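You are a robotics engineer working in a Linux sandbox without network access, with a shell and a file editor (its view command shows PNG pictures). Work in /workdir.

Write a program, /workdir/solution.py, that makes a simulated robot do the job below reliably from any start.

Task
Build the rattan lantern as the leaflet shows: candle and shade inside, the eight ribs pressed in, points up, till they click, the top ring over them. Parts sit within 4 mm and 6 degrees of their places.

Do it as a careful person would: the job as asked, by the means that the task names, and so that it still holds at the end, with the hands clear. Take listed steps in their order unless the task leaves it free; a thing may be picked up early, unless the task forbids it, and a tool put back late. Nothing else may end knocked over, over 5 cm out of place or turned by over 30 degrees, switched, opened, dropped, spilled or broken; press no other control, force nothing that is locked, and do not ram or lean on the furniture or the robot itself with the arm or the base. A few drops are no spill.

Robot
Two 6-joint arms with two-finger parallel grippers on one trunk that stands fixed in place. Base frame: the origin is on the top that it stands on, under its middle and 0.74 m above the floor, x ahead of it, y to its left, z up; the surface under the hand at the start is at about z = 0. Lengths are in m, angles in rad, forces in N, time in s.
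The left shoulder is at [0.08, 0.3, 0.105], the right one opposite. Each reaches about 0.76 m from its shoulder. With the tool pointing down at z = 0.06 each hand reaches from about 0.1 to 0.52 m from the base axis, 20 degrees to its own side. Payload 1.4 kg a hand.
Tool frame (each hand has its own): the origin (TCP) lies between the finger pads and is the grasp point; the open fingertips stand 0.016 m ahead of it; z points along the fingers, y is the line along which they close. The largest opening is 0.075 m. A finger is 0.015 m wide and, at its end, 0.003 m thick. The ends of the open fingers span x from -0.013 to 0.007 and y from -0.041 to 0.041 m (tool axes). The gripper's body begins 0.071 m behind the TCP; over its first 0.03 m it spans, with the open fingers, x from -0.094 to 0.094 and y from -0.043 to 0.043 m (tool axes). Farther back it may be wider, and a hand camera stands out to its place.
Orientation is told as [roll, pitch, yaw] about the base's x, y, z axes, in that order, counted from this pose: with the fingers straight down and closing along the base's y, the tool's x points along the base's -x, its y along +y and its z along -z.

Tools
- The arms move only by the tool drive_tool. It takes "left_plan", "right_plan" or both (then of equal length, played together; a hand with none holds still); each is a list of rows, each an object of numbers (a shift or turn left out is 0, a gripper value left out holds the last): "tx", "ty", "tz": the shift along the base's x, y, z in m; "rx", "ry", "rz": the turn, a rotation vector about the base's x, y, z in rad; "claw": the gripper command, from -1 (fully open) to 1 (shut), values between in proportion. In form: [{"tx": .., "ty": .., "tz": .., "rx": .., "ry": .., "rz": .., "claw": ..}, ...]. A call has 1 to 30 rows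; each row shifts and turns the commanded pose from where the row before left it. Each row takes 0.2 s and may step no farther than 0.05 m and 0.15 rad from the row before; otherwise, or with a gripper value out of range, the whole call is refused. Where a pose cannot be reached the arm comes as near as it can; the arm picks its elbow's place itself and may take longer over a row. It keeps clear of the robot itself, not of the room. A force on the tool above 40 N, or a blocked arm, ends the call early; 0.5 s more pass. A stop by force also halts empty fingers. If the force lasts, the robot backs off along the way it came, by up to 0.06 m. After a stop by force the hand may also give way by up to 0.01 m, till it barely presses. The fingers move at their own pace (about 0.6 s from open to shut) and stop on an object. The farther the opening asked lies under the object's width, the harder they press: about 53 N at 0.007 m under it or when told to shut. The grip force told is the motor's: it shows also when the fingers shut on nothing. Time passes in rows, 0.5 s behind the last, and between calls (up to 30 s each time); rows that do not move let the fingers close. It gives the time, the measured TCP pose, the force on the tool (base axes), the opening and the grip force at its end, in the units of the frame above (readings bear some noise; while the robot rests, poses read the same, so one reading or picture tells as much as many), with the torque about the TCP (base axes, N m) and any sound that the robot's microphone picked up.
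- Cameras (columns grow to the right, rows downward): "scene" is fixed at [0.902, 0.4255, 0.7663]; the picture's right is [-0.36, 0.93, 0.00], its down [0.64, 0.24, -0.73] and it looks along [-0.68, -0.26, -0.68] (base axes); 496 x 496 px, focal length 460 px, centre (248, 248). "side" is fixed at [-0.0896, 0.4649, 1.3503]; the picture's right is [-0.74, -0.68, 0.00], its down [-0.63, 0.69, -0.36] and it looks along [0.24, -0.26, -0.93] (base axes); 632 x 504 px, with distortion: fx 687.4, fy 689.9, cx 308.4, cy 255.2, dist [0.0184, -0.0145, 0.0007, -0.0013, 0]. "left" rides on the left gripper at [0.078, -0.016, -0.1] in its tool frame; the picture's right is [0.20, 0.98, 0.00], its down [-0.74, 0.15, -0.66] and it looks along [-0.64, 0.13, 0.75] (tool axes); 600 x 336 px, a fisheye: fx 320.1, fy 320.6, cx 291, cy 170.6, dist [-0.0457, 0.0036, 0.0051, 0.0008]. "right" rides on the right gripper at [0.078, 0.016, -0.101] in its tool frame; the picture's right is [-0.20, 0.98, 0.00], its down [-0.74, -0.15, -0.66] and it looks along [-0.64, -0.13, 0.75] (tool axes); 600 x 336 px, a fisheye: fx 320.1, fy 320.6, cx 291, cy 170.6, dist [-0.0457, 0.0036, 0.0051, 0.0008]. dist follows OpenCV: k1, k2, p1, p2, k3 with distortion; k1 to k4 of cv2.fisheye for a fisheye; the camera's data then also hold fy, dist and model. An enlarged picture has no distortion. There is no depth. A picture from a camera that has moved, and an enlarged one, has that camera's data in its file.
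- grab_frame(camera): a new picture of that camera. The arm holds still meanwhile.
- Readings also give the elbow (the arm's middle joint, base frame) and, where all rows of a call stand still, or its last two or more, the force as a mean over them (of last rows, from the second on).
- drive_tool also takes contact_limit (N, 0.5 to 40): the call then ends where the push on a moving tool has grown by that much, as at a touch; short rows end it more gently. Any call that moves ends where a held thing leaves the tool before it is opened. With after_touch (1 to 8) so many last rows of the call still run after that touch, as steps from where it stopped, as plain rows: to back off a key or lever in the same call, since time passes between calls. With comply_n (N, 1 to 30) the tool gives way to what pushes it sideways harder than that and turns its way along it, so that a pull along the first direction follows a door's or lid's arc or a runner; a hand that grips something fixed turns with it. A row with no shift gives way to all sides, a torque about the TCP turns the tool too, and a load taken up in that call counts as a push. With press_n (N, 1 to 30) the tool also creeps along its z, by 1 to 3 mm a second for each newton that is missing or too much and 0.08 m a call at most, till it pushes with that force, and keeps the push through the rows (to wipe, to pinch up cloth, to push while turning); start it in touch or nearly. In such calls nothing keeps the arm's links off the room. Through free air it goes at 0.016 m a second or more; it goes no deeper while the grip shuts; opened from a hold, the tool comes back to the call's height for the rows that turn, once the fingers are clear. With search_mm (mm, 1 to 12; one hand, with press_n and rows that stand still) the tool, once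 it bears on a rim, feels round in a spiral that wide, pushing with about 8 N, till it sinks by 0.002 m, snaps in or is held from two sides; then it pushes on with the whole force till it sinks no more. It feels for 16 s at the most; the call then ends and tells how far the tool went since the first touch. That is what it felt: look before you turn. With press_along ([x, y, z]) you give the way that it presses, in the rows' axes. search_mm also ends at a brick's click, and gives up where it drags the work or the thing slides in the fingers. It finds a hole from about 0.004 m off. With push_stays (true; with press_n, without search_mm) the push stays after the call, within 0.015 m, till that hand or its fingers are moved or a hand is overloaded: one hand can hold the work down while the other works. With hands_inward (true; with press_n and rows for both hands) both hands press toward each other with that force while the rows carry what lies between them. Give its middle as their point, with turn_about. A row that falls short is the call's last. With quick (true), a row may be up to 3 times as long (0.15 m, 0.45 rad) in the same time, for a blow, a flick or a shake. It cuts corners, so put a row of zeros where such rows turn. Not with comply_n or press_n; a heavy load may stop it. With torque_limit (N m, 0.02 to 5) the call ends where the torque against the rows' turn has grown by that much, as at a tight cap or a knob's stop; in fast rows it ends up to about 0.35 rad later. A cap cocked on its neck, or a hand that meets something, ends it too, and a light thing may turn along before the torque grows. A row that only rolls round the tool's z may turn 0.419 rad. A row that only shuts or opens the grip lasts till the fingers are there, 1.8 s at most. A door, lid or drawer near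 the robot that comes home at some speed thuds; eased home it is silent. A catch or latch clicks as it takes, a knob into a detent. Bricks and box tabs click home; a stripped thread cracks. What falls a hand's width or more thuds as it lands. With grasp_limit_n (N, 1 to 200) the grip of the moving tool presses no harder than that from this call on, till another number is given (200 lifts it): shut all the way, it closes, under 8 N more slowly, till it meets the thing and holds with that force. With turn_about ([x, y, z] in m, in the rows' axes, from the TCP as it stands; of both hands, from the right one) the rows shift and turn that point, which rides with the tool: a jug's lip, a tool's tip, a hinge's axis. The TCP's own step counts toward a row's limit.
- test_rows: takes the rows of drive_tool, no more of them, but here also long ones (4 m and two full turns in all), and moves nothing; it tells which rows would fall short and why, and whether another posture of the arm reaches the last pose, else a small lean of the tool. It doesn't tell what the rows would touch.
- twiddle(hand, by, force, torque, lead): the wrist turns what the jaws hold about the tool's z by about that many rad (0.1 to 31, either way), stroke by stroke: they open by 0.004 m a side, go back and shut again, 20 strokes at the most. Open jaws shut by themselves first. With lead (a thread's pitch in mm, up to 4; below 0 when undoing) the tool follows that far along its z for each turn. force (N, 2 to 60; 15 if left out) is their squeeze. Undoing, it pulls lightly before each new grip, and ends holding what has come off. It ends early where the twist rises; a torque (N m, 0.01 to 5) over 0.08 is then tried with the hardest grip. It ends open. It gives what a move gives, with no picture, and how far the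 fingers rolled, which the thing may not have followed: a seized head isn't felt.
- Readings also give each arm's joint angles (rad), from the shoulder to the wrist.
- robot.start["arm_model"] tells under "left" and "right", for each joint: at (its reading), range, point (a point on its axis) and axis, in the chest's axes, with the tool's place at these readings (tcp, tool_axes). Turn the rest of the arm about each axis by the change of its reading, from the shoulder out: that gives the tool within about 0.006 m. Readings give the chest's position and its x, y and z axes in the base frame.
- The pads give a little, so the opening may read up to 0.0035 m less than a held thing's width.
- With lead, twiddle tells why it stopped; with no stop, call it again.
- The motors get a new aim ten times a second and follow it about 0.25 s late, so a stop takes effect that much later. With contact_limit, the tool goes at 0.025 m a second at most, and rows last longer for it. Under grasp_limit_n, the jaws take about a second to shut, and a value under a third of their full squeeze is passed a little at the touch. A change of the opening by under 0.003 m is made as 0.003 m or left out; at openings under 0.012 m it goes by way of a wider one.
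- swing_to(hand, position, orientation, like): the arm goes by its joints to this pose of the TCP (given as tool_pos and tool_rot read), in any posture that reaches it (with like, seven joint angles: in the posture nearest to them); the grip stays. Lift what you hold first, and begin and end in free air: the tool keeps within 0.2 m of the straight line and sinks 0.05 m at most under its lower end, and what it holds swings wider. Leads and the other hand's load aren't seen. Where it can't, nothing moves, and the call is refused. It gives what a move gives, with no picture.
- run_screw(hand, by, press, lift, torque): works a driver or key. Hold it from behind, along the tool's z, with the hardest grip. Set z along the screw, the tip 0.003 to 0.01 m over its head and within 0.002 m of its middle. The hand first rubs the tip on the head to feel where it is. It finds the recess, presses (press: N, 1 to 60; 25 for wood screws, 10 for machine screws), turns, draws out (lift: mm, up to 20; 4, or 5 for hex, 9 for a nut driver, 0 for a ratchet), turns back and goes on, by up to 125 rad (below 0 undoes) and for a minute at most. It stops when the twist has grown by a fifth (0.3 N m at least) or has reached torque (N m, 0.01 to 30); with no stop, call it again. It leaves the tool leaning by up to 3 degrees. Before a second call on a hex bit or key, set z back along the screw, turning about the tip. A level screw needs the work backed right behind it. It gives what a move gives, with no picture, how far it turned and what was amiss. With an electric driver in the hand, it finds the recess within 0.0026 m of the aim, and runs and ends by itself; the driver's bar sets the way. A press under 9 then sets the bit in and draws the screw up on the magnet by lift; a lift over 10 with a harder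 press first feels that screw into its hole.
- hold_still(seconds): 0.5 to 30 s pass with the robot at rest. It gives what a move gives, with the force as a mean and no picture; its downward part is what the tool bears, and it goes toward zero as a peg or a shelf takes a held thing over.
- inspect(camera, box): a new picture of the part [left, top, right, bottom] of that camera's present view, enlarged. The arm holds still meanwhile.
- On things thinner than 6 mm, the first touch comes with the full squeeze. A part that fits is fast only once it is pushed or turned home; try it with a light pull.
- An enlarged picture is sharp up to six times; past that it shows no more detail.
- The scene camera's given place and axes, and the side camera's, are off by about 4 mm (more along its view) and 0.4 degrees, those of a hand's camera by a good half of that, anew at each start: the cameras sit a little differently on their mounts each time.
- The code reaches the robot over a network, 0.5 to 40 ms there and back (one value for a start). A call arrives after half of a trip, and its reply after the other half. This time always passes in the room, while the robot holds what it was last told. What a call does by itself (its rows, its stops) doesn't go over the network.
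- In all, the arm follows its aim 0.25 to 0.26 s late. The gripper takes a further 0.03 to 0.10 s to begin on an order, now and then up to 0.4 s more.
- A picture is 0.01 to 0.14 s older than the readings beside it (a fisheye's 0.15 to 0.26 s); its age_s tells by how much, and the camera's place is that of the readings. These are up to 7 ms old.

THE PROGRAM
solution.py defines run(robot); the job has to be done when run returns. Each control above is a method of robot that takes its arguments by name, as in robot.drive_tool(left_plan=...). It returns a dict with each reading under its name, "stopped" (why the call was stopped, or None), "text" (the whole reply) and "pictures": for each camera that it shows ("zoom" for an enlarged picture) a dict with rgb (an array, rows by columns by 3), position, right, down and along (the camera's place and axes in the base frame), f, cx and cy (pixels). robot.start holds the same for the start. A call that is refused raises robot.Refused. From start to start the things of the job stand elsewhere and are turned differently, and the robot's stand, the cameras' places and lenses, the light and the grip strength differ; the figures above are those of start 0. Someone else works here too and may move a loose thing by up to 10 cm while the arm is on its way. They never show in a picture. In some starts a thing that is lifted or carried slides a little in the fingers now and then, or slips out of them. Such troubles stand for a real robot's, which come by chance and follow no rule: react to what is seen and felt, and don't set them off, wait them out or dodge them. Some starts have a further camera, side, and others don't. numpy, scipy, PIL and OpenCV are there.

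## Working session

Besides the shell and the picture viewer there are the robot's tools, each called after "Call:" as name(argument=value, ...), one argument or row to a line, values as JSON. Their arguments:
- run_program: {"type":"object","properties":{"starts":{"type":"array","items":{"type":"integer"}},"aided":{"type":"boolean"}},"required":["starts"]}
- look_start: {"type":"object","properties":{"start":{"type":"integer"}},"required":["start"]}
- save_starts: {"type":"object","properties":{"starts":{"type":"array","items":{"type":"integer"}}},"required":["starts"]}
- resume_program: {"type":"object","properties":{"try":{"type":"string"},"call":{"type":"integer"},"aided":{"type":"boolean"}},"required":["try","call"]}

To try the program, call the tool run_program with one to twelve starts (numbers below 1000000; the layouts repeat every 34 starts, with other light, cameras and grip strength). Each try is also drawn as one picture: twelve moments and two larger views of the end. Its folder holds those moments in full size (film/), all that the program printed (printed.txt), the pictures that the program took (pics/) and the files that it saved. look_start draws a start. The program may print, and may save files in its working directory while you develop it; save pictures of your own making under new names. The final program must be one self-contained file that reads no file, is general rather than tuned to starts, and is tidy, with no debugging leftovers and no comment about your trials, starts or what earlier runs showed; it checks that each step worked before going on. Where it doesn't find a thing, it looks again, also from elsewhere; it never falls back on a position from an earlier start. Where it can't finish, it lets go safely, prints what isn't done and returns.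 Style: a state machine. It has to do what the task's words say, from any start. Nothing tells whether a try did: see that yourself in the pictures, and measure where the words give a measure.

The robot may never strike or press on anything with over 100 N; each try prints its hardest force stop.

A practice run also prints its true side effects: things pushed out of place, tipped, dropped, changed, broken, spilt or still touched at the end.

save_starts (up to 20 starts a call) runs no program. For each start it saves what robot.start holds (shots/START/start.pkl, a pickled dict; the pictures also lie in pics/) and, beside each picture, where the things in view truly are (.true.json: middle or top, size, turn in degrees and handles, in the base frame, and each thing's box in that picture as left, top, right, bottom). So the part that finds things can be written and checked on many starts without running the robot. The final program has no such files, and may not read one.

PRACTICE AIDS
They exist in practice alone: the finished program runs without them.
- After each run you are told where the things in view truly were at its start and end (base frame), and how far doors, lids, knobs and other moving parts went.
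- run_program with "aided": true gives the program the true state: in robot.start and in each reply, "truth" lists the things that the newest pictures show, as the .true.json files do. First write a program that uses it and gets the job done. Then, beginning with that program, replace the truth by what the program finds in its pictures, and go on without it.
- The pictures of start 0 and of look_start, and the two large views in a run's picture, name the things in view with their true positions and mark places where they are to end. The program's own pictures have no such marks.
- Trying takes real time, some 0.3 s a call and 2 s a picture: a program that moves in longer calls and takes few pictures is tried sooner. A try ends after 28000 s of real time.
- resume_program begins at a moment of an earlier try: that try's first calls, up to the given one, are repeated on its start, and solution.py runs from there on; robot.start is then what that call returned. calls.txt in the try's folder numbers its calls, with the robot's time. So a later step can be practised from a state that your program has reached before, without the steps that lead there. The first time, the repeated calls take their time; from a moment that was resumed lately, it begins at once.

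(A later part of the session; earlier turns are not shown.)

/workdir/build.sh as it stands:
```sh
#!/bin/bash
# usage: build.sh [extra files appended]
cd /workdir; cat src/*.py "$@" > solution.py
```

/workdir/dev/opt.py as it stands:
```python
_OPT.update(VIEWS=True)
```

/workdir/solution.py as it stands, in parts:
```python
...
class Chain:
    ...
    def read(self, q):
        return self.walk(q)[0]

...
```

```bash
cd /workdir && cat src/g_job.py
```

```text
# ---------------------------------------------------------------- the job

PRESS_FORCES = (5, 10, 13, 16, 19, 23, 27)
MOST_SETBACKS = 11


class Job:
    """The state machine. Each state is a method that returns the next, or None at the end.

    begin, calibrate, survey, and then for each part: choose, approach, grasp, carry, align, insert,
    press (a rib), release, check; at last finish. A part that can't be seated as it lies goes from
    carry to lay_aside. A state that fails leads to recover, or to give_up if too many have failed
    since the last part went in.
    """

    def __init__(self, robot):
        self.rig = Rig(robot)
        self.sight = Sight(self.rig)
        self.plan = self.held = self.focus = None
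        self.setbacks = self.clicks = 0
        self.mishaps = Trouble, robot.Refused, ValueError

    @property
    def world(self):
        return self.sight.world

    def run(self, state):
        while state is not None:
            try:
                state = state()
            except self.mishaps as mishap:
                state = self.setback(f"{state.__name__}: {mishap}", self.recover)

    def setback(self, text, remedy):
        """Count a step that failed or went aside; give the remedy while there is still patience."""
        print(text)
        self.setbacks += 1
        return remedy if self.setbacks <= MOST_SETBACKS else self.give_up

    # What is in the hand

    def in_hand(self):
        """The held part as it should now be."""
        part = self.plan.part
        part.pose = self.plan.arm.hand @ self.held
        return part

    def hold(self, held):
        self.held = held
        self.plan.arm.load = NO_LOAD if held is None else self.plan.part.kind.balls(held)

    def grip_is_right(self):
        width = METHODS[self.plan.part.kind].width
        return max(width - 0.005, 0.001) < self.plan.arm.width < width + 0.006

    def check_grip(self):
        if not self.grip_is_right():
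            raise Trouble(f"the {self.plan.part.kind.name} is not in the fingers")

    def is_holding(self):
        return self.held is not None and self.grip_is_right()

    def has_clicked(self):
        return bool(self.plan.seat) and self.plan.part.kind is RIB and self.rig.clicks > self.clicks

    def loosen(self, shift, tilt):
        """Allow that the held part may have shifted and swung about the fingers by so much."""
        part = self.in_hand()
        play = spread_of(shift, shift, tilt, tilt * (part.kind is RING))
        part.doubt = part.doubt + carried_to(play, self.plan.arm.hand.p, part.pose.p)

    def hand_for(self, shift):
        return self.plan.goal.shifted(shift) @ self.held.inverse

    def working_space(self):
        """The arm at the first stop and at the goal."""
        plan = self.plan
        hand = plan.goal @ plan.grip
        shifts = plan.stops[0], 0.05 * UP, 0
        return [plan.arm.solid(hand.shifted(shift), plan.arm.load) for shift in shifts]

    def travel(self, goal, opening=None):
        """Take the working arm to the goal; the other makes way if need be."""
        arm, other = self.plan.arm, self.plan.arm.other
        space = [arm.solid(hand, arm.load) for hand in (arm.hand, goal)]
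        crowded = other.clearance(other.hand, space[1:]) < 0.04
        if crowded or not arm.travel(goal, self.sight.obstacles(), opening):
            self.sight.park(other, space)
            if not arm.travel(goal, self.sight.obstacles(), opening):
                raise Trouble(f"the {arm.side} arm has no free way")

    def home_in(self, stand_off, first=False):
        """Look at the part to be taken, and keep at this stand-off from it till the looks agree."""
        plan, part = self.plan, self.plan.part
        for look in range(3):
            if self.sight.refind(plan.arm, part, first and not look) < 0.006:
                return
            plan.arm.move(part.pose @ plan.grip @ stand_off)
        raise Trouble(f"the {part.kind.name}'s place is unsure")

    def slip_off_edge(self, hand):
        """For a rib that lies beside the board, with a finger standing on its edge: go further out,
        and close till that finger has rolled the rib off and dropped. Give the hand's new goal."""
        arm, across = self.plan.arm, unit(hand.R[:, 1] * [1, 1, 0])
        hand = hand.shifted(0.008 * across * np.sign(across @ (hand.p - self.world.base.p)))
        for height in 0.016, 0:
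            arm.move(hand.shifted(height * UP), step=0.005, touching=True)
        arm.grip(METHODS[RIB].width + 0.005)
        return hand

    def miss(self, stop, sure):
        """Measure the held part: how far it is from a stop sideways, and how far it is turned."""
        plan, part = self.plan, self.in_hand()
        fit = self.sight.measure(part, plan.seat, plan.arm.other, self.working_space(), sure)
        self.check_grip()
        if fit is None:
            raise Trouble(f"the {part.kind.name} in the hand is not made out")
        part.doubt = fit.doubt
        self.hold(plan.arm.hand.inverse @ fit.pose)
        gap = fit.pose.gap(plan.goal.shifted(stop))
        return norm(gap[:2]), norm(gap[3:])

    def come_down_to(self, stop):
        """Reach a stop from above, so that the joints' play lies as it will further down."""
        self.plan.arm.move(self.hand_for(stop + 0.005 * UP), self.hand_for(stop), step=0.008)
        self.loosen(0.0005, 0.003)

    def descend(self, beside):
        """Lower the held part stage by stage, mending the aim anew where it pushes a rib out of its
        click; tell whether it got down."""
        plan = self.plan
        for height in METHODS[plan.part.kind].stages:
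            for _ in range(3):
                plan.arm.move(self.hand_for(beside + height * UP), step=0.004, touching=height < 0.006)
                if (self.in_hand().pose.p - plan.goal.p)[2] > max(height, 0) + 0.004:
                    return False
                if self.rig.clicks >= self.clicks:
                    break
        return True

    def let_go(self, doubt):
        """Leave the part, which should be at its goal, and draw the fingers off upward."""
        arm, part = self.plan.arm, self.plan.part
        part.pose, part.doubt = self.plan.goal, doubt
        self.world.loose.append(part)
        self.hold(None)
        arm.grip(min(METHODS[part.kind].width + 0.016, OPEN_WIDTH))
        raised = arm.hand.shifted(np.outer([0.06, 0.05, 0.04, 0.03], UP))
        arm.move(raised[np.argmax(arm.linkage.inverse(raised)[1] > [0.05, 0.05, 0.05, -9])], step=0.015)

    def put_down(self):
        self.plan.arm.move(self.hand_for(0.01 * UP), self.hand_for(-0.001 * UP), step=0.008, touching=True)
        self.let_go(spread_of(0.005, 0.001, 0.05, self.plan.part.kind.spin / 3))

    def back_out(self, seats):
        """Raise the held part to its first stop; plan anew for the first of these seats that will do."""
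        plan, arm = self.plan, self.plan.arm
        height = (self.in_hand().pose.p - plan.goal.p)[2]
        if height < plan.stops[0][2]:
            arm.move(arm.hand.shifted((plan.stops[0][2] - height) * UP), step=0.01)
        self.loosen(0.003, 0.05)
        plans = (replan(self.world, arm, plan.part, self.held.inverse, seat) for seat in seats)
        self.plan = next(filter(None, plans), plan)

    # States

    def begin(self):
        """Lift the hands out of whatever stands round them, and find the base."""
        for arm in self.rig.arms.values():
            arm.rise()
        if self.world is None:
            self.sight.find_base()
        return self.calibrate

    def calibrate(self):
        self.sight.calibrate()
        return self.survey

    def survey(self):
        self.sight.survey(self.focus, self.world.open_seats[0].kind)
        return self.choose

    def choose(self):
        """Pick the next seat in the leaflet's order, a part for it and a way to get it there."""
        world = self.world
        if not world.open_seats:
            return self.finish
        kind = world.open_seats[0].kind
        parts = those(kind, world.loose)
        if not parts:
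            return self.survey
        in_the_way = Drum(world.base, BASE_RADIUS + 0.04, -1, 1)
        parts = [part for part in parts if in_the_way.distance(part.middle) < 0] or parts
        if kind is RIB and not those(RIB, world.built) and not self.setbacks:
            rank_seats(world, self.rig)
        seats = those(kind, world.open_seats)
        seat = max(seats, key=lambda seat: any(enters(part, seat) for part in parts))
        parts = [part for part in parts if enters(part, seat)] or parts
        planner = Planner(world, self.rig, parts, seat, self.setbacks / 2)
        self.plan = planner.direct(parts) or planner.indirect()
        if self.plan is None:
            self.focus = parts[0].middle * [1, 1, 0]
            world.loose.remove(parts[0])
            raise Trouble(f"no arm can take the {kind.name} as it seems to lie")
        self.focus, self.clicks = self.plan.part.middle * [1, 1, 0], self.rig.clicks
        return self.approach

    def approach(self):
        """Look whether the part is still there, and go before it."""
        plan, arm, part = self.plan, self.plan.arm, self.plan.part
        hand = part.pose @ plan.grip
        self.world.tried.append(hand)
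        space = [arm.solid(one) for one in (hand, lifted(part.pose, hand, plan.lift))]
        if arm.other.clearance(arm.other.hand, space) < 0.04:
            self.sight.park(arm.other, space)
        seen = self.sight.face(arm, part, (hand @ APPROACH @ arm.chain.mount).p)
        if seen:
            self.sight.refind(arm, part, first=True)
        self.travel(part.pose @ plan.grip @ APPROACH, METHODS[part.kind].opening)
        self.sight.glance(part)
        self.home_in(APPROACH, first=not seen)
        return self.grasp

    def grasp(self):
        """Go round the part, seeing on the way that it is still there; take it and lift it."""
        plan, arm, part = self.plan, self.plan.arm, self.plan.part
        arm.move(part.pose @ plan.grip @ APPROACH, part.pose @ plan.grip @ NEAR)
        self.home_in(NEAR)
        hand = part.pose @ plan.grip
        arm.move(hand, step=0.01, touching=True)
        if self.sight.refind(arm, part) > 0.008:
            raise Trouble(f"the {part.kind.name} has shifted")
        if part.kind is RIB and part.pose.tilt > 1 and arm.hand.p[2] - hand.p[2] > 0.005:
            hand = self.slip_off_edge(hand)
        self.world.loose.remove(part)
        taken = arm.hand.inverse @ part.pose
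        arm.grip(0)
        self.check_grip()
        self.hold(taken.shifted((plan.grip.inverse.p - taken.p) * LEFT))
        if part.kind is RIB and plan.seat and enters(part, plan.seat) and self.setbacks % 3:
            pose = self.in_hand().pose
            plan.goal = Pose(pose.p + (plan.goal.p - pose.p) * UP, pose.R)
            return self.press
        part.doubt = spread_of()
        self.loosen(0.003, 0.05)
        arm.move(lifted(part.pose, hand, 0.03), lifted(part.pose, hand, plan.lift), step=0.015)
        return self.carry

    def carry(self):
        """Bring the part to its first stop, and the other arm's camera to where it can watch."""
        self.check_grip()
        self.travel(self.hand_for(self.plan.stops[0]))
        self.check_grip()
        if self.plan.seat is None:
            return self.lay_aside
        self.sight.post(self.plan.arm.other, self.plan.seat, self.working_space())
        return self.align

    def align(self):
        """Go by the stops to just over the seat, mending the aim by what the cameras see."""
        plan, slack = self.plan, METHODS[self.plan.part.kind].slack
        for k, stop in enumerate(plan.stops):
            last = k == len(plan.stops) - 1
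            for attempt in range(4):
                if k or attempt:
                    self.come_down_to(stop)
                off, turned = self.miss(stop, slack / 2 if last else 0.0015)
                if off < (slack if last else 0.012) and turned < (0.025 if last else 0.12):
                    break
        return self.insert

    def insert(self):
        """Lower the part into its guide; if it stands on the edge, lift it and line it up anew."""
        plan, kind = self.plan, self.plan.part.kind
        method = METHODS[kind]
        for attempt in range(8):
            if self.descend((attempt > 1) * 0.8 * method.slack * heading(2.4 * attempt)):
                return self.press if kind is RIB else self.release
            self.come_down_to(plan.stops[-1])
            self.loosen(0.001, 0.03)
            for _ in range(3):
                if self.miss(plan.stops[-1], method.slack / 2)[0] < method.slack:
                    break
                self.come_down_to(plan.stops[-1])
        raise Trouble(f"the {kind.name} does not go in")

    def press(self):
        """Push the rib home, no harder than it needs to click."""
        self.plan.arm.press(self.hand_for(0), PRESS_FORCES, self.has_clicked)
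        return self.release

    def release(self):
        self.let_go(spread_of(0.002, 0.002, 0.02, 0.02 * (self.plan.part.kind is RING)))
        if not self.has_clicked():
            self.sight.park(self.plan.arm)
        return self.check

    def check(self):
        """A part is built in once it has clicked (a rib), or is seen to sit in its place, the hand gone."""
        plan, part, world = self.plan, self.plan.part, self.world
        if not self.has_clicked():
            fit = self.sight.measure(part, plan.seat, plan.arm.other, [], 0.0012)
            if fit is None:
                raise Trouble(f"the {part.kind.name} is not seen in its place")
            part.pose, part.doubt = fit.pose, fit.doubt
            off = part.middle - plan.seat.middle
            if norm(off) > 0.0035 or off[2] > METHODS[part.kind].proud or part.pose.tilt > rad(4):
                text = f"check: the {part.kind.name} is {norm(off) * 1000:.0f} mm off"
                return self.setback(text, self.choose)
        world.loose = [other for other in world.loose if other is not part]
        world.built.append(plan.seat if part.kind is RIB else part)
        world.open_seats.remove(plan.seat)
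        self.setbacks, self.clicks = 0, self.rig.clicks
        return self.choose

    def lay_aside(self):
        self.put_down()
        return self.setback(f"The {self.plan.part.kind.name} is laid down, to be taken anew.", self.choose)

    def recover(self):
        """With a part in hand try again or lay it aside; without, clear the view and look round."""
        if self.plan is not None and self.has_clicked():
            return self.check if self.held is None else self.release
        if self.is_holding():
            self.back_out([self.plan.seat, None] if self.setbacks % 3 else [None])
            return self.carry
        if self.plan is not None:
            self.focus = self.plan.arm.hand.p * [1, 1, 0]
            self.hold(None)
            self.plan.arm.grip(max(self.plan.arm.width, METHODS[self.plan.part.kind].opening))
        for arm in self.rig.arms.values():
            arm.rise()
        if not self.sight.calibrated:
            return self.begin
        for arm in self.rig.arms.values():
            self.sight.park(arm)
        return self.survey

    def finish(self):
        for arm in self.rig.arms.values():
            self.sight.park(arm)
        print(f"All parts are in their places; {self.rig.clicks} of {len(HOLES)} ribs were heard to click.")

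    def give_up(self):
        """Put down what is held, take the hands away and tell what is left to do."""
        if self.is_holding() and not self.has_clicked():
            with suppress(*self.mishaps):
                self.back_out([None])
                self.travel(self.hand_for(self.plan.stops[0]))
                self.put_down()
        if self.held is not None:
            with suppress(*self.mishaps):
                self.plan.arm.touch_down()
                self.let_go(spread_of())
        for arm in self.rig.arms.values():
            with suppress(*self.mishaps):
                arm.rise()
                self.sight.park(arm)
        left = [seat.kind.name for seat in self.world.open_seats] if self.world else ["all of it"]
        print("Not done:", ", ".join(left) or "drawing the hands back")


def run(robot):
    job = Job(robot)
    job.run(job.begin)
```

```bash
cd /workdir && ./build.sh && python -c "import ast;ast.parse(open('solution.py').read())" && awk 'length>109' solution.py | wc -l && grep -nE "open\(|pickle|truth|start [0-9]|run [0-9]|DEBUG|TODO" solution.py; python -m pyflakes solution.py 2>&1 | head; head -40 solution.py; md5sum solution.py
```

```text
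0
python3.13: No module named pyflakes
"""Builds the rattan lantern: the candle, the shade, the eight ribs and the top ring, in this order.

The motors' readings are too rough for the fits, so the lantern's base serves as the measure. Each
hand camera looks at it from several sides, which gives the arm's errors. Parts are found by their
colours and placed by fitting their outlines. While one arm holds a part over its seat, the other
watches, and the aim is mended till part and seat line up. Job, at the end, is the state machine.
"""
from contextlib import suppress
from copy import copy
from dataclasses import dataclass
from functools import cached_property
from itertools import product, takewhile
from typing import Callable

import cv2
import numpy as np
from scipy.sparse.csgraph import dijkstra

AHEAD, LEFT, UP = np.eye(3)
TOOL_DOWN = np.diag([-1.0, 1.0, -1.0])
CROSSING = -np.cross(np.eye(3)[:, None], np.eye(3)).reshape(3, 9)
rad = np.radians
norm = np.linalg.norm


# ---------------------------------------------------------------- geometry

def turn(v):
    """Rotation matrix of a rotation vector, or of each in an array."""
    v = np.asarray(v, float)
    if v.ndim == 1:
        return cv2.Rodrigues(v)[0]
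    angle, K = norm(v, axis=-1)[..., None, None], skew(unit(v))
    return np.eye(3) + np.sin(angle) * K + (1 - np.cos(angle)) * K @ K


def about(axis, angle):
    return turn(np.asarray(angle, float)[..., None] * axis)


60b51e60873746f547ca6796e9fc78fa  solution.py
```

Call:
run_program(
  starts=[3401,3403,3408,3409,3412,3415,3418,3419,3426,3428,3429,3430],
)

```text
start 3401: the program ran to its end; ended at 777 s after 799 calls; force stops 0; side effects: none; picture: runs/041_start3401/film.png
truly, at the start (base frame, m): battery candle middle [0.138, 0.184, 0.022], turned -89.0 degrees; woven shade middle [0.244, 0.495, 0.062], turned 10.0 degrees; top ring middle [0.395, 0.345, 0.017], turned -90.0 degrees; cane rib middle [0.285, -0.04, 0.084], turned -90.0 degrees; cane rib middle [0.285, -0.095, 0.084], turned -90.0 degrees; cane rib middle [0.285, -0.15, 0.084], turned -90.0 degrees; cane rib middle [0.285, -0.205, 0.084], turned -90.0 degrees; cane rib middle [0.37, -0.04, 0.084], turned -90.0 degrees; cane rib middle [0.37, -0.095, 0.084], turned -90.0 degrees; cane rib middle [0.37, -0.15, 0.084], turned -90.0 degrees; cane rib middle [0.37, -0.205, 0.084], turned -90.0 degrees; lantern base middle [0.32, 0.15, 0.024], turned -90.0 degrees; lantern work board middle [0.34, 0.15, 0.018], turned -90.0 degrees; leaflet middle [0.595, 0.138, 0.133], turned -90.0 degrees; teal work t-shirt middle [0.466, 0.698, 0.046], its own corners (two of the hem, then the upper outer ends) [[0.509, 0.797, 0.002], [0.49, 0.765, 0.002], [0.426, 0.795, 0.031], [0.44, 0.794, 0.004]], the middle of its top edge [0.445, 0.64, 0.079], 12% lying open
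truly, at the end (base frame, m): battery candle middle [0.322, 0.15, 0.069], turned 96.0 degrees; woven shade middle [0.322, 0.148, 0.084], turned -84.0 degrees; top ring middle [0.321, 0.149, 0.144], turned -135.0 degrees; cane rib middle [0.378, 0.15, 0.092], turned -31.0 degrees; cane rib middle [0.361, 0.109, 0.092], turned -71.0 degrees; cane rib middle [0.264, 0.149, 0.092], turned -30.0 degrees; cane rib middle [0.321, 0.092, 0.092], turned -76.0 degrees; cane rib middle [0.28, 0.19, 0.092], turned -32.0 degrees; cane rib middle [0.361, 0.19, 0.092], turned -73.0 degrees; cane rib middle [0.32, 0.206, 0.092], turned -18.0 degrees; cane rib middle [0.28, 0.109, 0.092], turned -59.0 degrees; lantern base middle [0.321, 0.149, 0.024], turned -90.0 degrees; lantern work board middle [0.34, 0.15, 0.018], turned -90.0 degrees; teal work t-shirt middle [0.466, 0.698, 0.046], its own corners (two of the hem, then the upper outer ends) [[0.509, 0.797, 0.002], [0.49, 0.765, 0.002], [0.426, 0.795, 0.031], [0.44, 0.794, 0.004]], the middle of its top edge [0.445, 0.64, 0.079], 12% lying open
The candle is laid down, to be taken anew.
All parts are in their places; 8 of 8 ribs were heard to click.

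start 3403: the program ran to its end; ended at 867 s after 863 calls; force stops 0; side effects: none; picture: runs/041_start3403/film.png
truly, at the start (base frame, m): battery candle middle [0.262, 0.383, 0.047], turned 55.0 degrees; woven shade middle [0.28, 0.586, 0.058], turned 90.0 degrees; top ring middle [0.395, 0.345, 0.017], turned -90.0 degrees; cane rib middle [0.285, -0.04, 0.084], turned -90.0 degrees; cane rib middle [0.285, -0.095, 0.084], turned -90.0 degrees; cane rib middle [0.285, -0.15, 0.084], turned -90.0 degrees; cane rib middle [0.285, -0.205, 0.084], turned -90.0 degrees; cane rib middle [0.37, -0.04, 0.084], turned -90.0 degrees; cane rib middle [0.37, -0.095, 0.084], turned -90.0 degrees; cane rib middle [0.37, -0.15, 0.084], turned -90.0 degrees; cane rib middle [0.37, -0.205, 0.084], turned -90.0 degrees; lantern base middle [0.32, 0.15, 0.024], turned -90.0 degrees; lantern work board middle [0.34, 0.15, 0.018], turned -90.0 degrees; leaflet middle [0.599, 0.068, 0.133], turned -90.0 degrees; teal work t-shirt middle [0.466, 0.698, 0.046], its own corners (two of the hem, then the upper outer ends) [[0.509, 0.797, 0.002], [0.49, 0.765, 0.002], [0.426, 0.795, 0.031], [0.44, 0.794, 0.004]], the middle of its top edge [0.445, 0.64, 0.079], 12% lying open; red tape gun middle [0.269, -0.05, -0.183], turned 0.0 degrees
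truly, at the end (base frame, m): battery candle middle [0.323, 0.15, 0.069], turned -22.0 degrees; woven shade middle [0.322, 0.15, 0.084], turned 16.0 degrees; top ring middle [0.322, 0.15, 0.144], turned -135.0 degrees; cane rib middle [0.362, 0.109, 0.092], turned -73.0 degrees; cane rib middle [0.264, 0.15, 0.092], turned -33.0 degrees; cane rib middle [0.321, 0.093, 0.092], turned -109.0 degrees; cane rib middle [0.281, 0.109, 0.092], turned -49.0 degrees; cane rib middle [0.378, 0.15, 0.092], turned -38.0 degrees; cane rib middle [0.362, 0.19, 0.092], turned -72.0 degrees; cane rib middle [0.322, 0.207, 0.092], turned -17.0 degrees; cane rib middle [0.281, 0.19, 0.092], turned -8.0 degrees; lantern base middle [0.321, 0.15, 0.024], turned -90.0 degrees; lantern work board middle [0.34, 0.15, 0.018], turned -90.0 degrees; teal work t-shirt middle [0.466, 0.698, 0.046], its own corners (two of the hem, then the upper outer ends) [[0.509, 0.797, 0.002], [0.49, 0.765, 0.002], [0.426, 0.795, 0.031], [0.44, 0.794, 0.004]], the middle of its top edge [0.445, 0.64, 0.079], 12% lying open
truly, parts that move: small brown carton back bottom flap turns from 90 (shut) to 0 (open) degrees: 0 at the start, 0 to 0 on the way, 0 at the end; small brown carton right bottom flap turns from 90 (shut) to 0 (open) degrees: -0 at the start, -0 to -0 on the way, -0 at the end; small brown carton left bottom flap turns from 90 (shut) to 0 (open) degrees: 0 at the start, 0 to 0 on the way, 0 at the end; small brown carton front bottom flap turns from 90 (shut) to 0 (open) degrees: 0 at the start, 0 to 0 on the way, 0 at the end
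approach: the ring is not where it was seen
carry: the left arm stopped in row 4 (left hand): the held thing left the tool; the commanded pose is now the measured one
All parts are in their places; 8 of 8 ribs were heard to click.

start 3408: the program ran to its end; ended at 864 s after 803 calls; force stops 0; side effects: none; picture: runs/041_start3408/film.png
truly, at the start (base frame, m): battery candle middle [0.133, 0.441, 0.022], turned 89.0 degrees; woven shade middle [0.31, 0.485, 0.062], turned -90.0 degrees; top ring middle [0.368, 0.326, 0.017], turned 171.0 degrees; cane rib middle [0.285, -0.04, 0.084], turned -90.0 degrees; cane rib middle [0.285, -0.095, 0.084], turned -90.0 degrees; cane rib middle [0.285, -0.15, 0.084], turned -90.0 degrees; cane rib middle [0.285, -0.205, 0.084], turned -90.0 degrees; cane rib middle [0.37, -0.04, 0.084], turned -90.0 degrees; cane rib middle [0.37, -0.095, 0.084], turned -90.0 degrees; cane rib middle [0.37, -0.15, 0.084], turned -90.0 degrees; cane rib middle [0.37, -0.205, 0.084], turned -90.0 degrees; lantern base middle [0.32, 0.15, 0.024], turned -90.0 degrees; lantern work board middle [0.34, 0.15, 0.018], turned -90.0 degrees; leaflet middle [0.613, 0.094, 0.133], turned -92.0 degrees; teal work t-shirt middle [0.466, 0.698, 0.046], its own corners (two of the hem, then the upper outer ends) [[0.509, 0.797, 0.002], [0.49, 0.765, 0.002], [0.426, 0.795, 0.031], [0.44, 0.794, 0.004]], the middle of its top edge [0.445, 0.64, 0.079], 12% lying open
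truly, at the end (base frame, m): battery candle middle [0.323, 0.15, 0.069], turned -6.0 degrees; woven shade middle [0.323, 0.151, 0.084], turned -158.0 degrees; top ring middle [0.323, 0.15, 0.144], turned 135.0 degrees; cane rib middle [0.362, 0.11, 0.092], turned -72.0 degrees; cane rib middle [0.265, 0.15, 0.092], turned -31.0 degrees; cane rib middle [0.322, 0.093, 0.092], turned -101.0 degrees; cane rib middle [0.282, 0.11, 0.092], turned -40.0 degrees; cane rib middle [0.379, 0.151, 0.092], turned -38.0 degrees; cane rib middle [0.321, 0.207, 0.092], turned -33.0 degrees; cane rib middle [0.362, 0.191, 0.092], turned -57.0 degrees; cane rib middle [0.281, 0.19, 0.092], turned -7.0 degrees; lantern base middle [0.322, 0.15, 0.024], turned -90.0 degrees; lantern work board middle [0.34, 0.15, 0.018], turned -90.0 degrees; teal work t-shirt middle [0.466, 0.698, 0.046], its own corners (two of the hem, then the upper outer ends) [[0.509, 0.797, 0.002], [0.49, 0.765, 0.002], [0.426, 0.795, 0.031], [0.44, 0.794, 0.004]], the middle of its top edge [0.445, 0.64, 0.079], 12% lying open
The candle is laid down, to be taken anew.
All parts are in their places; 8 of 8 ribs were heard to click.

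start 3409: the program ran to its end; ended at 745 s after 718 calls; force stops 0; side effects: none; picture: runs/041_start3409/film.png
truly, at the start (base frame, m): battery candle middle [0.196, 0.243, 0.047], turned 158.0 degrees; woven shade middle [0.304, 0.5, 0.062], turned 165.0 degrees; top ring middle [0.395, 0.345, 0.017], turned -90.0 degrees; cane rib middle [0.285, -0.04, 0.084], turned -90.0 degrees; cane rib middle [0.285, -0.095, 0.084], turned -90.0 degrees; cane rib middle [0.285, -0.15, 0.084], turned -90.0 degrees; cane rib middle [0.285, -0.205, 0.084], turned -90.0 degrees; cane rib middle [0.37, -0.04, 0.084], turned -90.0 degrees; cane rib middle [0.37, -0.095, 0.084], turned -90.0 degrees; cane rib middle [0.37, -0.15, 0.084], turned -90.0 degrees; cane rib middle [0.37, -0.205, 0.084], turned -90.0 degrees; lantern base middle [0.32, 0.15, 0.024], turned -90.0 degrees; lantern work board middle [0.34, 0.15, 0.018], turned -90.0 degrees; leaflet middle [0.602, 0.188, 0.133], turned -90.0 degrees; teal work t-shirt middle [0.466, 0.698, 0.046], its own corners (two of the hem, then the upper outer ends) [[0.509, 0.797, 0.002], [0.49, 0.765, 0.002], [0.426, 0.795, 0.031], [0.44, 0.794, 0.004]], the middle of its top edge [0.445, 0.64, 0.079], 12% lying open
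truly, at the end (base frame, m): battery candle middle [0.322, 0.151, 0.069], turned 138.0 degrees; woven shade middle [0.322, 0.152, 0.084], turned 91.0 degrees; top ring middle [0.321, 0.151, 0.144], turned -135.0 degrees; cane rib middle [0.361, 0.11, 0.092], turned -73.0 degrees; cane rib middle [0.264, 0.151, 0.092], turned -31.0 degrees; cane rib middle [0.32, 0.094, 0.092], turned -100.0 degrees; cane rib middle [0.28, 0.111, 0.092], turned -40.0 degrees; cane rib middle [0.378, 0.15, 0.092], turned -36.0 degrees; cane rib middle [0.362, 0.191, 0.092], turned -58.0 degrees; cane rib middle [0.281, 0.191, 0.092], turned -22.0 degrees; cane rib middle [0.322, 0.208, 0.092], turned -10.0 degrees; lantern base middle [0.321, 0.151, 0.024], turned -91.0 degrees; lantern work board middle [0.34, 0.15, 0.018], turned -90.0 degrees; teal work t-shirt middle [0.466, 0.698, 0.046], its own corners (two of the hem, then the upper outer ends) [[0.509, 0.797, 0.002], [0.49, 0.765, 0.002], [0.426, 0.795, 0.031], [0.44, 0.794, 0.004]], the middle of its top edge [0.445, 0.64, 0.079], 12% lying open
All parts are in their places; 8 of 8 ribs were heard to click.

start 3412: the program ran to its end; ended at 756 s after 749 calls; force stops 0; side effects: none; picture: runs/041_start3412/film.png
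truly, at the start (base frame, m): battery candle middle [0.159, -0.01, 0.038], turned 82.0 degrees; woven shade middle [0.21, 0.191, 0.062], turned -20.0 degrees; top ring middle [0.365, 0.117, 0.017], turned -97.0 degrees; cane rib middle [0.285, -0.34, 0.084], turned -90.0 degrees; cane rib middle [0.285, -0.395, 0.084], turned -90.0 degrees; cane rib middle [0.285, -0.45, 0.084], turned -90.0 degrees; cane rib middle [0.285, -0.505, 0.084], turned -90.0 degrees; cane rib middle [0.37, -0.34, 0.084], turned -90.0 degrees; cane rib middle [0.37, -0.395, 0.084], turned -90.0 degrees; cane rib middle [0.37, -0.45, 0.084], turned -90.0 degrees; cane rib middle [0.37, -0.505, 0.084], turned -90.0 degrees; teal work t-shirt middle [0.466, 0.398, 0.046], its own corners (two of the hem, then the upper outer ends) [[0.509, 0.497, 0.002], [0.49, 0.465, 0.002], [0.426, 0.495, 0.031], [0.44, 0.494, 0.004]], the middle of its top edge [0.445, 0.34, 0.079], 12% lying open; lantern work board middle [0.34, -0.15, 0.018], turned -90.0 degrees; lantern base middle [0.32, -0.15, 0.024], turned -90.0 degrees
truly, at the end (base frame, m): battery candle middle [0.322, -0.15, 0.069], turned 92.0 degrees; woven shade middle [0.321, -0.151, 0.084], turned -72.0 degrees; top ring middle [0.322, -0.151, 0.144], turned -90.0 degrees; cane rib middle [0.281, -0.11, 0.092], turned -69.0 degrees; cane rib middle [0.264, -0.151, 0.092], turned -50.0 degrees; cane rib middle [0.281, -0.191, 0.092], turned -10.0 degrees; cane rib middle [0.321, -0.093, 0.092], turned 30.0 degrees; cane rib middle [0.361, -0.11, 0.092], turned -40.0 degrees; cane rib middle [0.362, -0.191, 0.092], turned -110.0 degrees; cane rib middle [0.378, -0.15, 0.092], turned -53.0 degrees; cane rib middle [0.321, -0.207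, 0.092], turned -69.0 degrees; teal work t-shirt middle [0.466, 0.398, 0.046], its own corners (two of the hem, then the upper outer ends) [[0.509, 0.497, 0.002], [0.49, 0.465, 0.002], [0.426, 0.495, 0.031], [0.44, 0.494, 0.004]], the middle of its top edge [0.445, 0.34, 0.079], 12% lying open; lantern work board middle [0.34, -0.15, 0.018], turned -90.0 degrees; lantern base middle [0.321, -0.15, 0.024], turned -90.0 degrees
All parts are in their places; 8 of 8 ribs were heard to click.

start 3415: the program ran to its end; ended at 783 s after 775 calls; force stops 0; side effects: none; picture: runs/041_start3415/film.png
truly, at the start (base frame, m): battery candle middle [0.16, 0.252, 0.038], turned 25.0 degrees; woven shade middle [0.222, 0.476, 0.062], turned -24.0 degrees; top ring middle [0.395, 0.345, 0.017], turned -90.0 degrees; cane rib middle [0.285, -0.04, 0.084], turned -90.0 degrees; cane rib middle [0.285, -0.095, 0.084], turned -90.0 degrees; cane rib middle [0.285, -0.15, 0.084], turned -90.0 degrees; cane rib middle [0.285, -0.205, 0.084], turned -90.0 degrees; cane rib middle [0.37, -0.04, 0.084], turned -90.0 degrees; cane rib middle [0.37, -0.095, 0.084], turned -90.0 degrees; cane rib middle [0.37, -0.15, 0.084], turned -90.0 degrees; cane rib middle [0.37, -0.205, 0.084], turned -90.0 degrees; lantern base middle [0.32, 0.15, 0.024], turned -90.0 degrees; lantern work board middle [0.34, 0.15, 0.018], turned -90.0 degrees; leaflet middle [0.607, 0.093, 0.133], turned -88.0 degrees; teal work t-shirt middle [0.466, 0.698, 0.046], its own corners (two of the hem, then the upper outer ends) [[0.509, 0.797, 0.002], [0.49, 0.765, 0.002], [0.426, 0.795, 0.031], [0.44, 0.794, 0.004]], the middle of its top edge [0.445, 0.64, 0.079], 12% lying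 open
truly, at the end (base frame, m): battery candle middle [0.32, 0.151, 0.069], turned -25.0 degrees; woven shade middle [0.321, 0.15, 0.084], turned -119.0 degrees; top ring middle [0.32, 0.152, 0.144], turned -136.0 degrees; cane rib middle [0.376, 0.15, 0.092], turned -31.0 degrees; cane rib middle [0.359, 0.11, 0.092], turned -72.0 degrees; cane rib middle [0.318, 0.094, 0.092], turned -91.0 degrees; cane rib middle [0.278, 0.111, 0.092], turned -41.0 degrees; cane rib middle [0.262, 0.152, 0.092], turned -39.0 degrees; cane rib middle [0.28, 0.192, 0.092], turned -32.0 degrees; cane rib middle [0.36, 0.19, 0.092], turned -58.0 degrees; cane rib middle [0.32, 0.208, 0.092], turned -21.0 degrees; lantern base middle [0.319, 0.151, 0.024], turned -91.0 degrees; lantern work board middle [0.34, 0.15, 0.018], turned -90.0 degrees; teal work t-shirt middle [0.466, 0.698, 0.046], its own corners (two of the hem, then the upper outer ends) [[0.509, 0.797, 0.002], [0.49, 0.765, 0.002], [0.426, 0.795, 0.031], [0.44, 0.794, 0.004]], the middle of its top edge [0.445, 0.64, 0.079], 12% lying open
All parts are in their places; 8 of 8 ribs were heard to click.

start 3418: the program ran to its end; ended at 853 s after 907 calls; force stops 0; side effects: none; picture: runs/041_start3418/film.png
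truly, at the start (base frame, m): battery candle middle [0.161, 0.235, 0.038], turned 81.0 degrees; woven shade middle [0.267, 0.58, 0.059], turned -143.0 degrees; top ring middle [0.395, 0.345, 0.017], turned -90.0 degrees; cane rib middle [0.285, -0.04, 0.084], turned -90.0 degrees; cane rib middle [0.285, -0.095, 0.084], turned -90.0 degrees; cane rib middle [0.285, -0.15, 0.084], turned -90.0 degrees; cane rib middle [0.285, -0.205, 0.084], turned -90.0 degrees; cane rib middle [0.37, -0.04, 0.084], turned -90.0 degrees; cane rib middle [0.37, -0.095, 0.084], turned -90.0 degrees; cane rib middle [0.37, -0.15, 0.084], turned -90.0 degrees; cane rib middle [0.37, -0.205, 0.084], turned -90.0 degrees; lantern base middle [0.32, 0.15, 0.024], turned -90.0 degrees; lantern work board middle [0.34, 0.15, 0.018], turned -90.0 degrees; leaflet middle [0.62, 0.138, 0.133], turned -94.0 degrees; teal work t-shirt middle [0.466, 0.698, 0.046], its own corners (two of the hem, then the upper outer ends) [[0.509, 0.797, 0.002], [0.49, 0.765, 0.002], [0.426, 0.795, 0.031], [0.44, 0.794, 0.004]], the middle of its top edge [0.445, 0.64, 0.079], 12% lying open
truly, at the end (base frame, m): battery candle middle [0.32, 0.149, 0.069], turned 41.0 degrees; woven shade middle [0.321, 0.148, 0.084], turned 125.0 degrees; top ring middle [0.319, 0.148, 0.144], turned -134.0 degrees; cane rib middle [0.36, 0.109, 0.092], turned -70.0 degrees; cane rib middle [0.262, 0.148, 0.092], turned -29.0 degrees; cane rib middle [0.32, 0.092, 0.092], turned -91.0 degrees; cane rib middle [0.28, 0.108, 0.092], turned -50.0 degrees; cane rib middle [0.376, 0.149, 0.092], turned -38.0 degrees; cane rib middle [0.278, 0.188, 0.092], turned -21.0 degrees; cane rib middle [0.318, 0.206, 0.092], turned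 -12.0 degrees; cane rib middle [0.359, 0.189, 0.092], turned -50.0 degrees; lantern base middle [0.319, 0.149, 0.024], turned -89.0 degrees; teal work t-shirt middle [0.466, 0.698, 0.046], its own corners (two of the hem, then the upper outer ends) [[0.509, 0.797, 0.002], [0.49, 0.765, 0.002], [0.426, 0.795, 0.031], [0.44, 0.794, 0.004]], the middle of its top edge [0.445, 0.64, 0.079], 12% lying open; lantern work board middle [0.34, 0.15, 0.018], turned -90.0 degrees
approach: the ring is not where it was seen
All parts are in their places; 8 of 8 ribs were heard to click.

start 3419: the program ran to its end; ended at 781 s after 734 calls; force stops 0; side effects: none; picture: runs/041_start3419/film.png
truly, at the start (base frame, m): battery candle middle [0.238, 0.347, 0.047], turned -76.0 degrees; woven shade middle [0.244, 0.466, 0.062], turned 71.0 degrees; top ring middle [0.395, 0.295, 0.017], turned -90.0 degrees; cane rib middle [0.285, -0.09, 0.084], turned -90.0 degrees; cane rib middle [0.285, -0.145, 0.084], turned -90.0 degrees; cane rib middle [0.285, -0.2, 0.084], turned -90.0 degrees; cane rib middle [0.281, -0.261, 0.084], turned -87.0 degrees; cane rib middle [0.37, -0.09, 0.084], turned -90.0 degrees; cane rib middle [0.37, -0.145, 0.084], turned -90.0 degrees; cane rib middle [0.37, -0.2, 0.084], turned -90.0 degrees; cane rib middle [0.37, -0.255, 0.084], turned -90.0 degrees; lantern base middle [0.32, 0.1, 0.024], turned -90.0 degrees; lantern work board middle [0.34, 0.1, 0.018], turned -90.0 degrees; leaflet middle [0.604, 0.084, 0.133], turned -92.0 degrees; teal work t-shirt middle [0.466, 0.648, 0.046], its own corners (two of the hem, then the upper outer ends) [[0.509, 0.747, 0.002], [0.49, 0.715, 0.002], [0.426, 0.745,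 0.031], [0.44, 0.744, 0.004]], the middle of its top edge [0.445, 0.59, 0.079], 12% lying open
truly, at the end (base frame, m): battery candle middle [0.323, 0.099, 0.069], turned -166.0 degrees; woven shade middle [0.322, 0.102, 0.084], turned -24.0 degrees; top ring middle [0.322, 0.099, 0.144], turned -135.0 degrees; cane rib middle [0.379, 0.1, 0.092], turned -30.0 degrees; cane rib middle [0.362, 0.059, 0.092], turned -71.0 degrees; cane rib middle [0.265, 0.1, 0.092], turned -26.0 degrees; cane rib middle [0.281, 0.06, 0.092], turned -17.0 degrees; cane rib middle [0.321, 0.043, 0.092], turned -106.0 degrees; cane rib middle [0.281, 0.14, 0.092], turned -20.0 degrees; cane rib middle [0.362, 0.14, 0.092], turned -54.0 degrees; cane rib middle [0.322, 0.157, 0.092], turned -9.0 degrees; teal work t-shirt middle [0.466, 0.648, 0.046], its own corners (two of the hem, then the upper outer ends) [[0.509, 0.747, 0.002], [0.49, 0.715, 0.002], [0.426, 0.745, 0.031], [0.44, 0.744, 0.004]], the middle of its top edge [0.445, 0.59, 0.079], 12% lying open; lantern base middle [0.322, 0.1, 0.024], turned -90.0 degrees
All parts are in their places; 8 of 8 ribs were heard to click.

start 3426: the program ran to its end; ended at 835 s after 804 calls; force stops 0; side effects: none; picture: runs/041_start3426/film.png
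truly, at the start (base frame, m): battery candle middle [0.201, 0.37, 0.047], turned -73.0 degrees; woven shade middle [0.201, 0.554, 0.062], turned -142.0 degrees; top ring middle [0.335, 0.319, 0.017], turned -179.0 degrees; cane rib middle [0.235, -0.04, 0.084], turned -90.0 degrees; cane rib middle [0.235, -0.095, 0.084], turned -90.0 degrees; cane rib middle [0.235, -0.15, 0.084], turned -90.0 degrees; cane rib middle [0.235, -0.205, 0.084], turned -90.0 degrees; cane rib middle [0.32, -0.04, 0.084], turned -90.0 degrees; cane rib middle [0.32, -0.095, 0.084], turned -90.0 degrees; cane rib middle [0.32, -0.15, 0.084], turned -90.0 degrees; cane rib middle [0.32, -0.205, 0.084], turned -90.0 degrees; lantern base middle [0.27, 0.15, 0.024], turned -90.0 degrees; lantern work board middle [0.29, 0.15, 0.018], turned -90.0 degrees; leaflet middle [0.587, 0.127, 0.133], turned -90.0 degrees; teal work t-shirt middle [0.416, 0.698, 0.046], its own corners (two of the hem, then the upper outer ends) [[0.459, 0.797, 0.002], [0.44, 0.765, 0.002], [0.376, 0.795, 0.031], [0.39, 0.794, 0.004]], the middle of its top edge [0.395, 0.64, 0.079], 12% lying open
truly, at the end (base frame, m): battery candle middle [0.273, 0.15, 0.069], turned -163.0 degrees; woven shade middle [0.272, 0.151, 0.084], turned 130.0 degrees; top ring middle [0.272, 0.15, 0.144], turned 135.0 degrees; cane rib middle [0.312, 0.11, 0.092], turned -72.0 degrees; cane rib middle [0.272, 0.093, 0.092], turned -96.0 degrees; cane rib middle [0.231, 0.109, 0.092], turned -57.0 degrees; cane rib middle [0.215, 0.149, 0.092], turned -20.0 degrees; cane rib middle [0.329, 0.15, 0.092], turned -37.0 degrees; cane rib middle [0.312, 0.19, 0.092], turned -73.0 degrees; cane rib middle [0.271, 0.207, 0.092],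 turned -20.0 degrees; cane rib middle [0.231, 0.19, 0.092], turned 10.0 degrees; lantern base middle [0.272, 0.15, 0.024], turned -90.0 degrees; lantern work board middle [0.29, 0.15, 0.018], turned -90.0 degrees; teal work t-shirt middle [0.416, 0.698, 0.046], its own corners (two of the hem, then the upper outer ends) [[0.459, 0.797, 0.002], [0.44, 0.765, 0.002], [0.376, 0.795, 0.031], [0.39, 0.794, 0.004]], the middle of its top edge [0.395, 0.64, 0.079], 12% lying open
carry: the right arm stopped in row 15 (right hand): the held thing left the tool; the commanded pose is now the measured one
All parts are in their places; 8 of 8 ribs were heard to click.

start 3428: the program ran to its end; ended at 772 s after 717 calls; force stops 0; side effects: none; picture: runs/041_start3428/film.png
truly, at the start (base frame, m): battery candle middle [0.204, 0.154, 0.047], turned 160.0 degrees; woven shade middle [0.253, 0.371, 0.062], turned -105.0 degrees; top ring middle [0.395, 0.244, 0.017], turned -90.0 degrees; cane rib middle [0.285, -0.14, 0.084], turned -90.0 degrees; cane rib middle [0.285, -0.195, 0.084], turned -90.0 degrees; cane rib middle [0.279, -0.257, 0.083], turned -34.0 degrees; cane rib middle [0.292, -0.312, 0.083], turned -103.0 degrees; cane rib middle [0.37, -0.14, 0.084], turned -90.0 degrees; cane rib middle [0.37, -0.195, 0.084], turned -90.0 degrees; cane rib middle [0.37, -0.25, 0.084], turned -90.0 degrees; cane rib middle [0.37, -0.305, 0.084], turned -90.0 degrees; lantern base middle [0.32, 0.05, 0.024], turned -90.0 degrees; leaflet middle [0.629, 0.1, 0.133], turned -90.0 degrees; lantern work board middle [0.34, 0.05, 0.018], turned -90.0 degrees; teal work t-shirt middle [0.466, 0.598, 0.046], its own corners (two of the hem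, then the upper outer ends) [[0.509, 0.697, 0.002], [0.49, 0.665, 0.002], [0.426, 0.695, 0.031], [0.44, 0.694, 0.004]], the middle of its top edge [0.445, 0.54, 0.079], 12% lying open
truly, at the end (base frame, m): battery candle middle [0.322, 0.05, 0.069], turned 142.0 degrees; woven shade middle [0.323, 0.049, 0.084], turned 178.0 degrees; top ring middle [0.321, 0.049, 0.144], turned -135.0 degrees; cane rib middle [0.378, 0.05, 0.092], turned -29.0 degrees; cane rib middle [0.362, 0.01, 0.092], turned -56.0 degrees; cane rib middle [0.322, -0.008, 0.092], turned -6.0 degrees; cane rib middle [0.281, 0.008, 0.092], turned -35.0 degrees; cane rib middle [0.28, 0.089, 0.092], turned -77.0 degrees; cane rib middle [0.32, 0.106, 0.092], turned -17.0 degrees; cane rib middle [0.264, 0.049, 0.092], turned -89.0 degrees; cane rib middle [0.361, 0.09, 0.092], turned -38.0 degrees; teal work t-shirt middle [0.466, 0.598, 0.046], its own corners (two of the hem, then the upper outer ends) [[0.509, 0.697, 0.002], [0.49, 0.665, 0.002], [0.426, 0.695, 0.031], [0.44, 0.694, 0.004]], the middle of its top edge [0.445, 0.54, 0.079], 12% lying open; lantern base middle [0.321, 0.049, 0.024], turned -89.0 degrees
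All parts are in their places; 8 of 8 ribs were heard to click.

start 3429: the program ran to its end; ended at 750 s after 690 calls; force stops 0; side effects: none; picture: runs/041_start3429/film.png
truly, at the start (base frame, m): battery candle middle [0.165, 0.227, 0.042], turned -140.0 degrees; woven shade middle [0.207, 0.362, 0.062], turned -121.0 degrees; top ring middle [0.394, 0.29, 0.017], turned -178.0 degrees; cane rib middle [0.285, -0.14, 0.084], turned -90.0 degrees; cane rib middle [0.285, -0.195, 0.084], turned -90.0 degrees; cane rib middle [0.279, -0.257, 0.083], turned -34.0 degrees; cane rib middle [0.292, -0.312, 0.083], turned -102.0 degrees; cane rib middle [0.37, -0.14, 0.084], turned -90.0 degrees; cane rib middle [0.37, -0.195, 0.084], turned -90.0 degrees; cane rib middle [0.37, -0.25, 0.084], turned -90.0 degrees; cane rib middle [0.37, -0.305, 0.084], turned -90.0 degrees; lantern base middle [0.32, 0.05, 0.024], turned -90.0 degrees; teal work t-shirt middle [0.466, 0.598, 0.046], its own corners (two of the hem, then the upper outer ends) [[0.509, 0.697, 0.002], [0.49, 0.665, 0.002], [0.426, 0.695, 0.031], [0.44, 0.694, 0.004]], the middle of its top edge [0.445, 0.54, 0.079], 12% lying open; lantern work board middle [0.34, 0.05, 0.018], turned -90.0 degrees; leaflet middle [0.603, -0.007, 0.133], turned -92.0 degrees
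truly, at the end (base frame, m): battery candle middle [0.321, 0.048, 0.069], turned -91.0 degrees; woven shade middle [0.321, 0.048, 0.084], turned 148.0 degrees; top ring middle [0.319, 0.048, 0.144], turned 136.0 degrees; cane rib middle [0.377, 0.049, 0.092], turned -29.0 degrees; cane rib middle [0.361, 0.009, 0.092], turned -58.0 degrees; cane rib middle [0.321, -0.009, 0.092], turned -25.0 degrees; cane rib middle [0.28, 0.007, 0.092], turned -24.0 degrees; cane rib middle [0.279, 0.088, 0.092], turned -9.0 degrees; cane rib middle [0.319, 0.105, 0.092], turned -17.0 degrees; cane rib middle [0.263, 0.047, 0.092], turned -89.0 degrees; cane rib middle [0.359, 0.089, 0.092], turned -39.0 degrees; teal work t-shirt middle [0.466, 0.598, 0.046], its own corners (two of the hem, then the upper outer ends) [[0.509, 0.697, 0.002], [0.49, 0.665, 0.002], [0.426, 0.695, 0.031], [0.44, 0.694, 0.004]], the middle of its top edge [0.445, 0.54, 0.079], 12% lying open; lantern base middle [0.32, 0.048, 0.024], turned -89.0 degrees
All parts are in their places; 8 of 8 ribs were heard to click.

start 3430: the program ran to its end; ended at 750 s after 698 calls; force stops 0; side effects: none; picture: runs/041_start3430/film.png
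truly, at the start (base frame, m): battery candle middle [0.202, 0.362, 0.047], turned 70.0 degrees; woven shade middle [0.254, 0.573, 0.06], turned 3.0 degrees; top ring middle [0.386, 0.346, 0.017], turned -90.0 degrees; cane rib middle [0.285, -0.04, 0.084], turned -90.0 degrees; cane rib middle [0.285, -0.095, 0.084], turned -90.0 degrees; cane rib middle [0.285, -0.15, 0.084], turned -90.0 degrees; cane rib middle [0.285, -0.205, 0.084], turned -90.0 degrees; cane rib middle [0.37, -0.04, 0.084], turned -90.0 degrees; cane rib middle [0.37, -0.095, 0.084], turned -90.0 degrees; cane rib middle [0.37, -0.15, 0.084], turned -90.0 degrees; cane rib middle [0.37, -0.205, 0.084], turned -90.0 degrees; lantern base middle [0.32, 0.15, 0.024], turned -90.0 degrees; lantern work board middle [0.34, 0.15, 0.018], turned -90.0 degrees; leaflet middle [0.603, 0.093, 0.133], turned -92.0 degrees; teal work t-shirt middle [0.466, 0.698, 0.046], its own corners (two of the hem, then the upper outer ends) [[0.509, 0.797, 0.002], [0.49, 0.765, 0.002], [0.426, 0.795, 0.031], [0.44, 0.794, 0.004]], the middle of its top edge [0.445, 0.64, 0.079], 12% lying open
truly, at the end (base frame, m): battery candle middle [0.322, 0.15, 0.069], turned -19.0 degrees; woven shade middle [0.322, 0.15, 0.084], turned -66.0 degrees; top ring middle [0.322, 0.15, 0.144], turned -135.0 degrees; cane rib middle [0.361, 0.11, 0.092], turned -71.0 degrees; cane rib middle [0.264, 0.15, 0.092], turned -30.0 degrees; cane rib middle [0.321, 0.093, 0.092], turned -91.0 degrees; cane rib middle [0.281, 0.11, 0.092], turned -50.0 degrees; cane rib middle [0.378, 0.15, 0.092], turned -37.0 degrees; cane rib middle [0.321, 0.207, 0.092], turned -31.0 degrees; cane rib middle [0.361, 0.191, 0.092], turned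 -58.0 degrees; cane rib middle [0.281, 0.191, 0.092], turned -9.0 degrees; lantern base middle [0.321, 0.15, 0.024], turned -90.0 degrees; lantern work board middle [0.34, 0.15, 0.018], turned -90.0 degrees; teal work t-shirt middle [0.466, 0.698, 0.046], its own corners (two of the hem, then the upper outer ends) [[0.509, 0.797, 0.002], [0.49, 0.765, 0.002], [0.426, 0.795, 0.031], [0.44, 0.794, 0.004]], the middle of its top edge [0.445, 0.64, 0.079], 12% lying open
All parts are in their places; 8 of 8 ribs were heard to click.
```

```bash
cd /workdir && md5sum solution.py && ls runs/041_start3403 && ls runs/041_start3403/film && cat runs/041_start3403/printed.txt && grep -n -iE "thud|crack|left the tool" runs/041_start*/calls.txt | cut -c1-220 | head -20
```

```text
60b51e60873746f547ca6796e9fc78fa  solution.py
calls.txt
film
film.png
pics
printed.txt
solution.py
00_0s.png
01_39s.png
02_68s.png
03_111s.png
04_162s.png
05_226s.png
06_297s.png
07_411s.png
08_512s.png
09_707s.png
10_794s.png
11_867s.png
approach: the ring is not where it was seen
carry: the left arm stopped in row 4 (left hand): the held thing left the tool; the commanded pose is now the measured one
All parts are in their places; 8 of 8 ribs were heard to click.
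```

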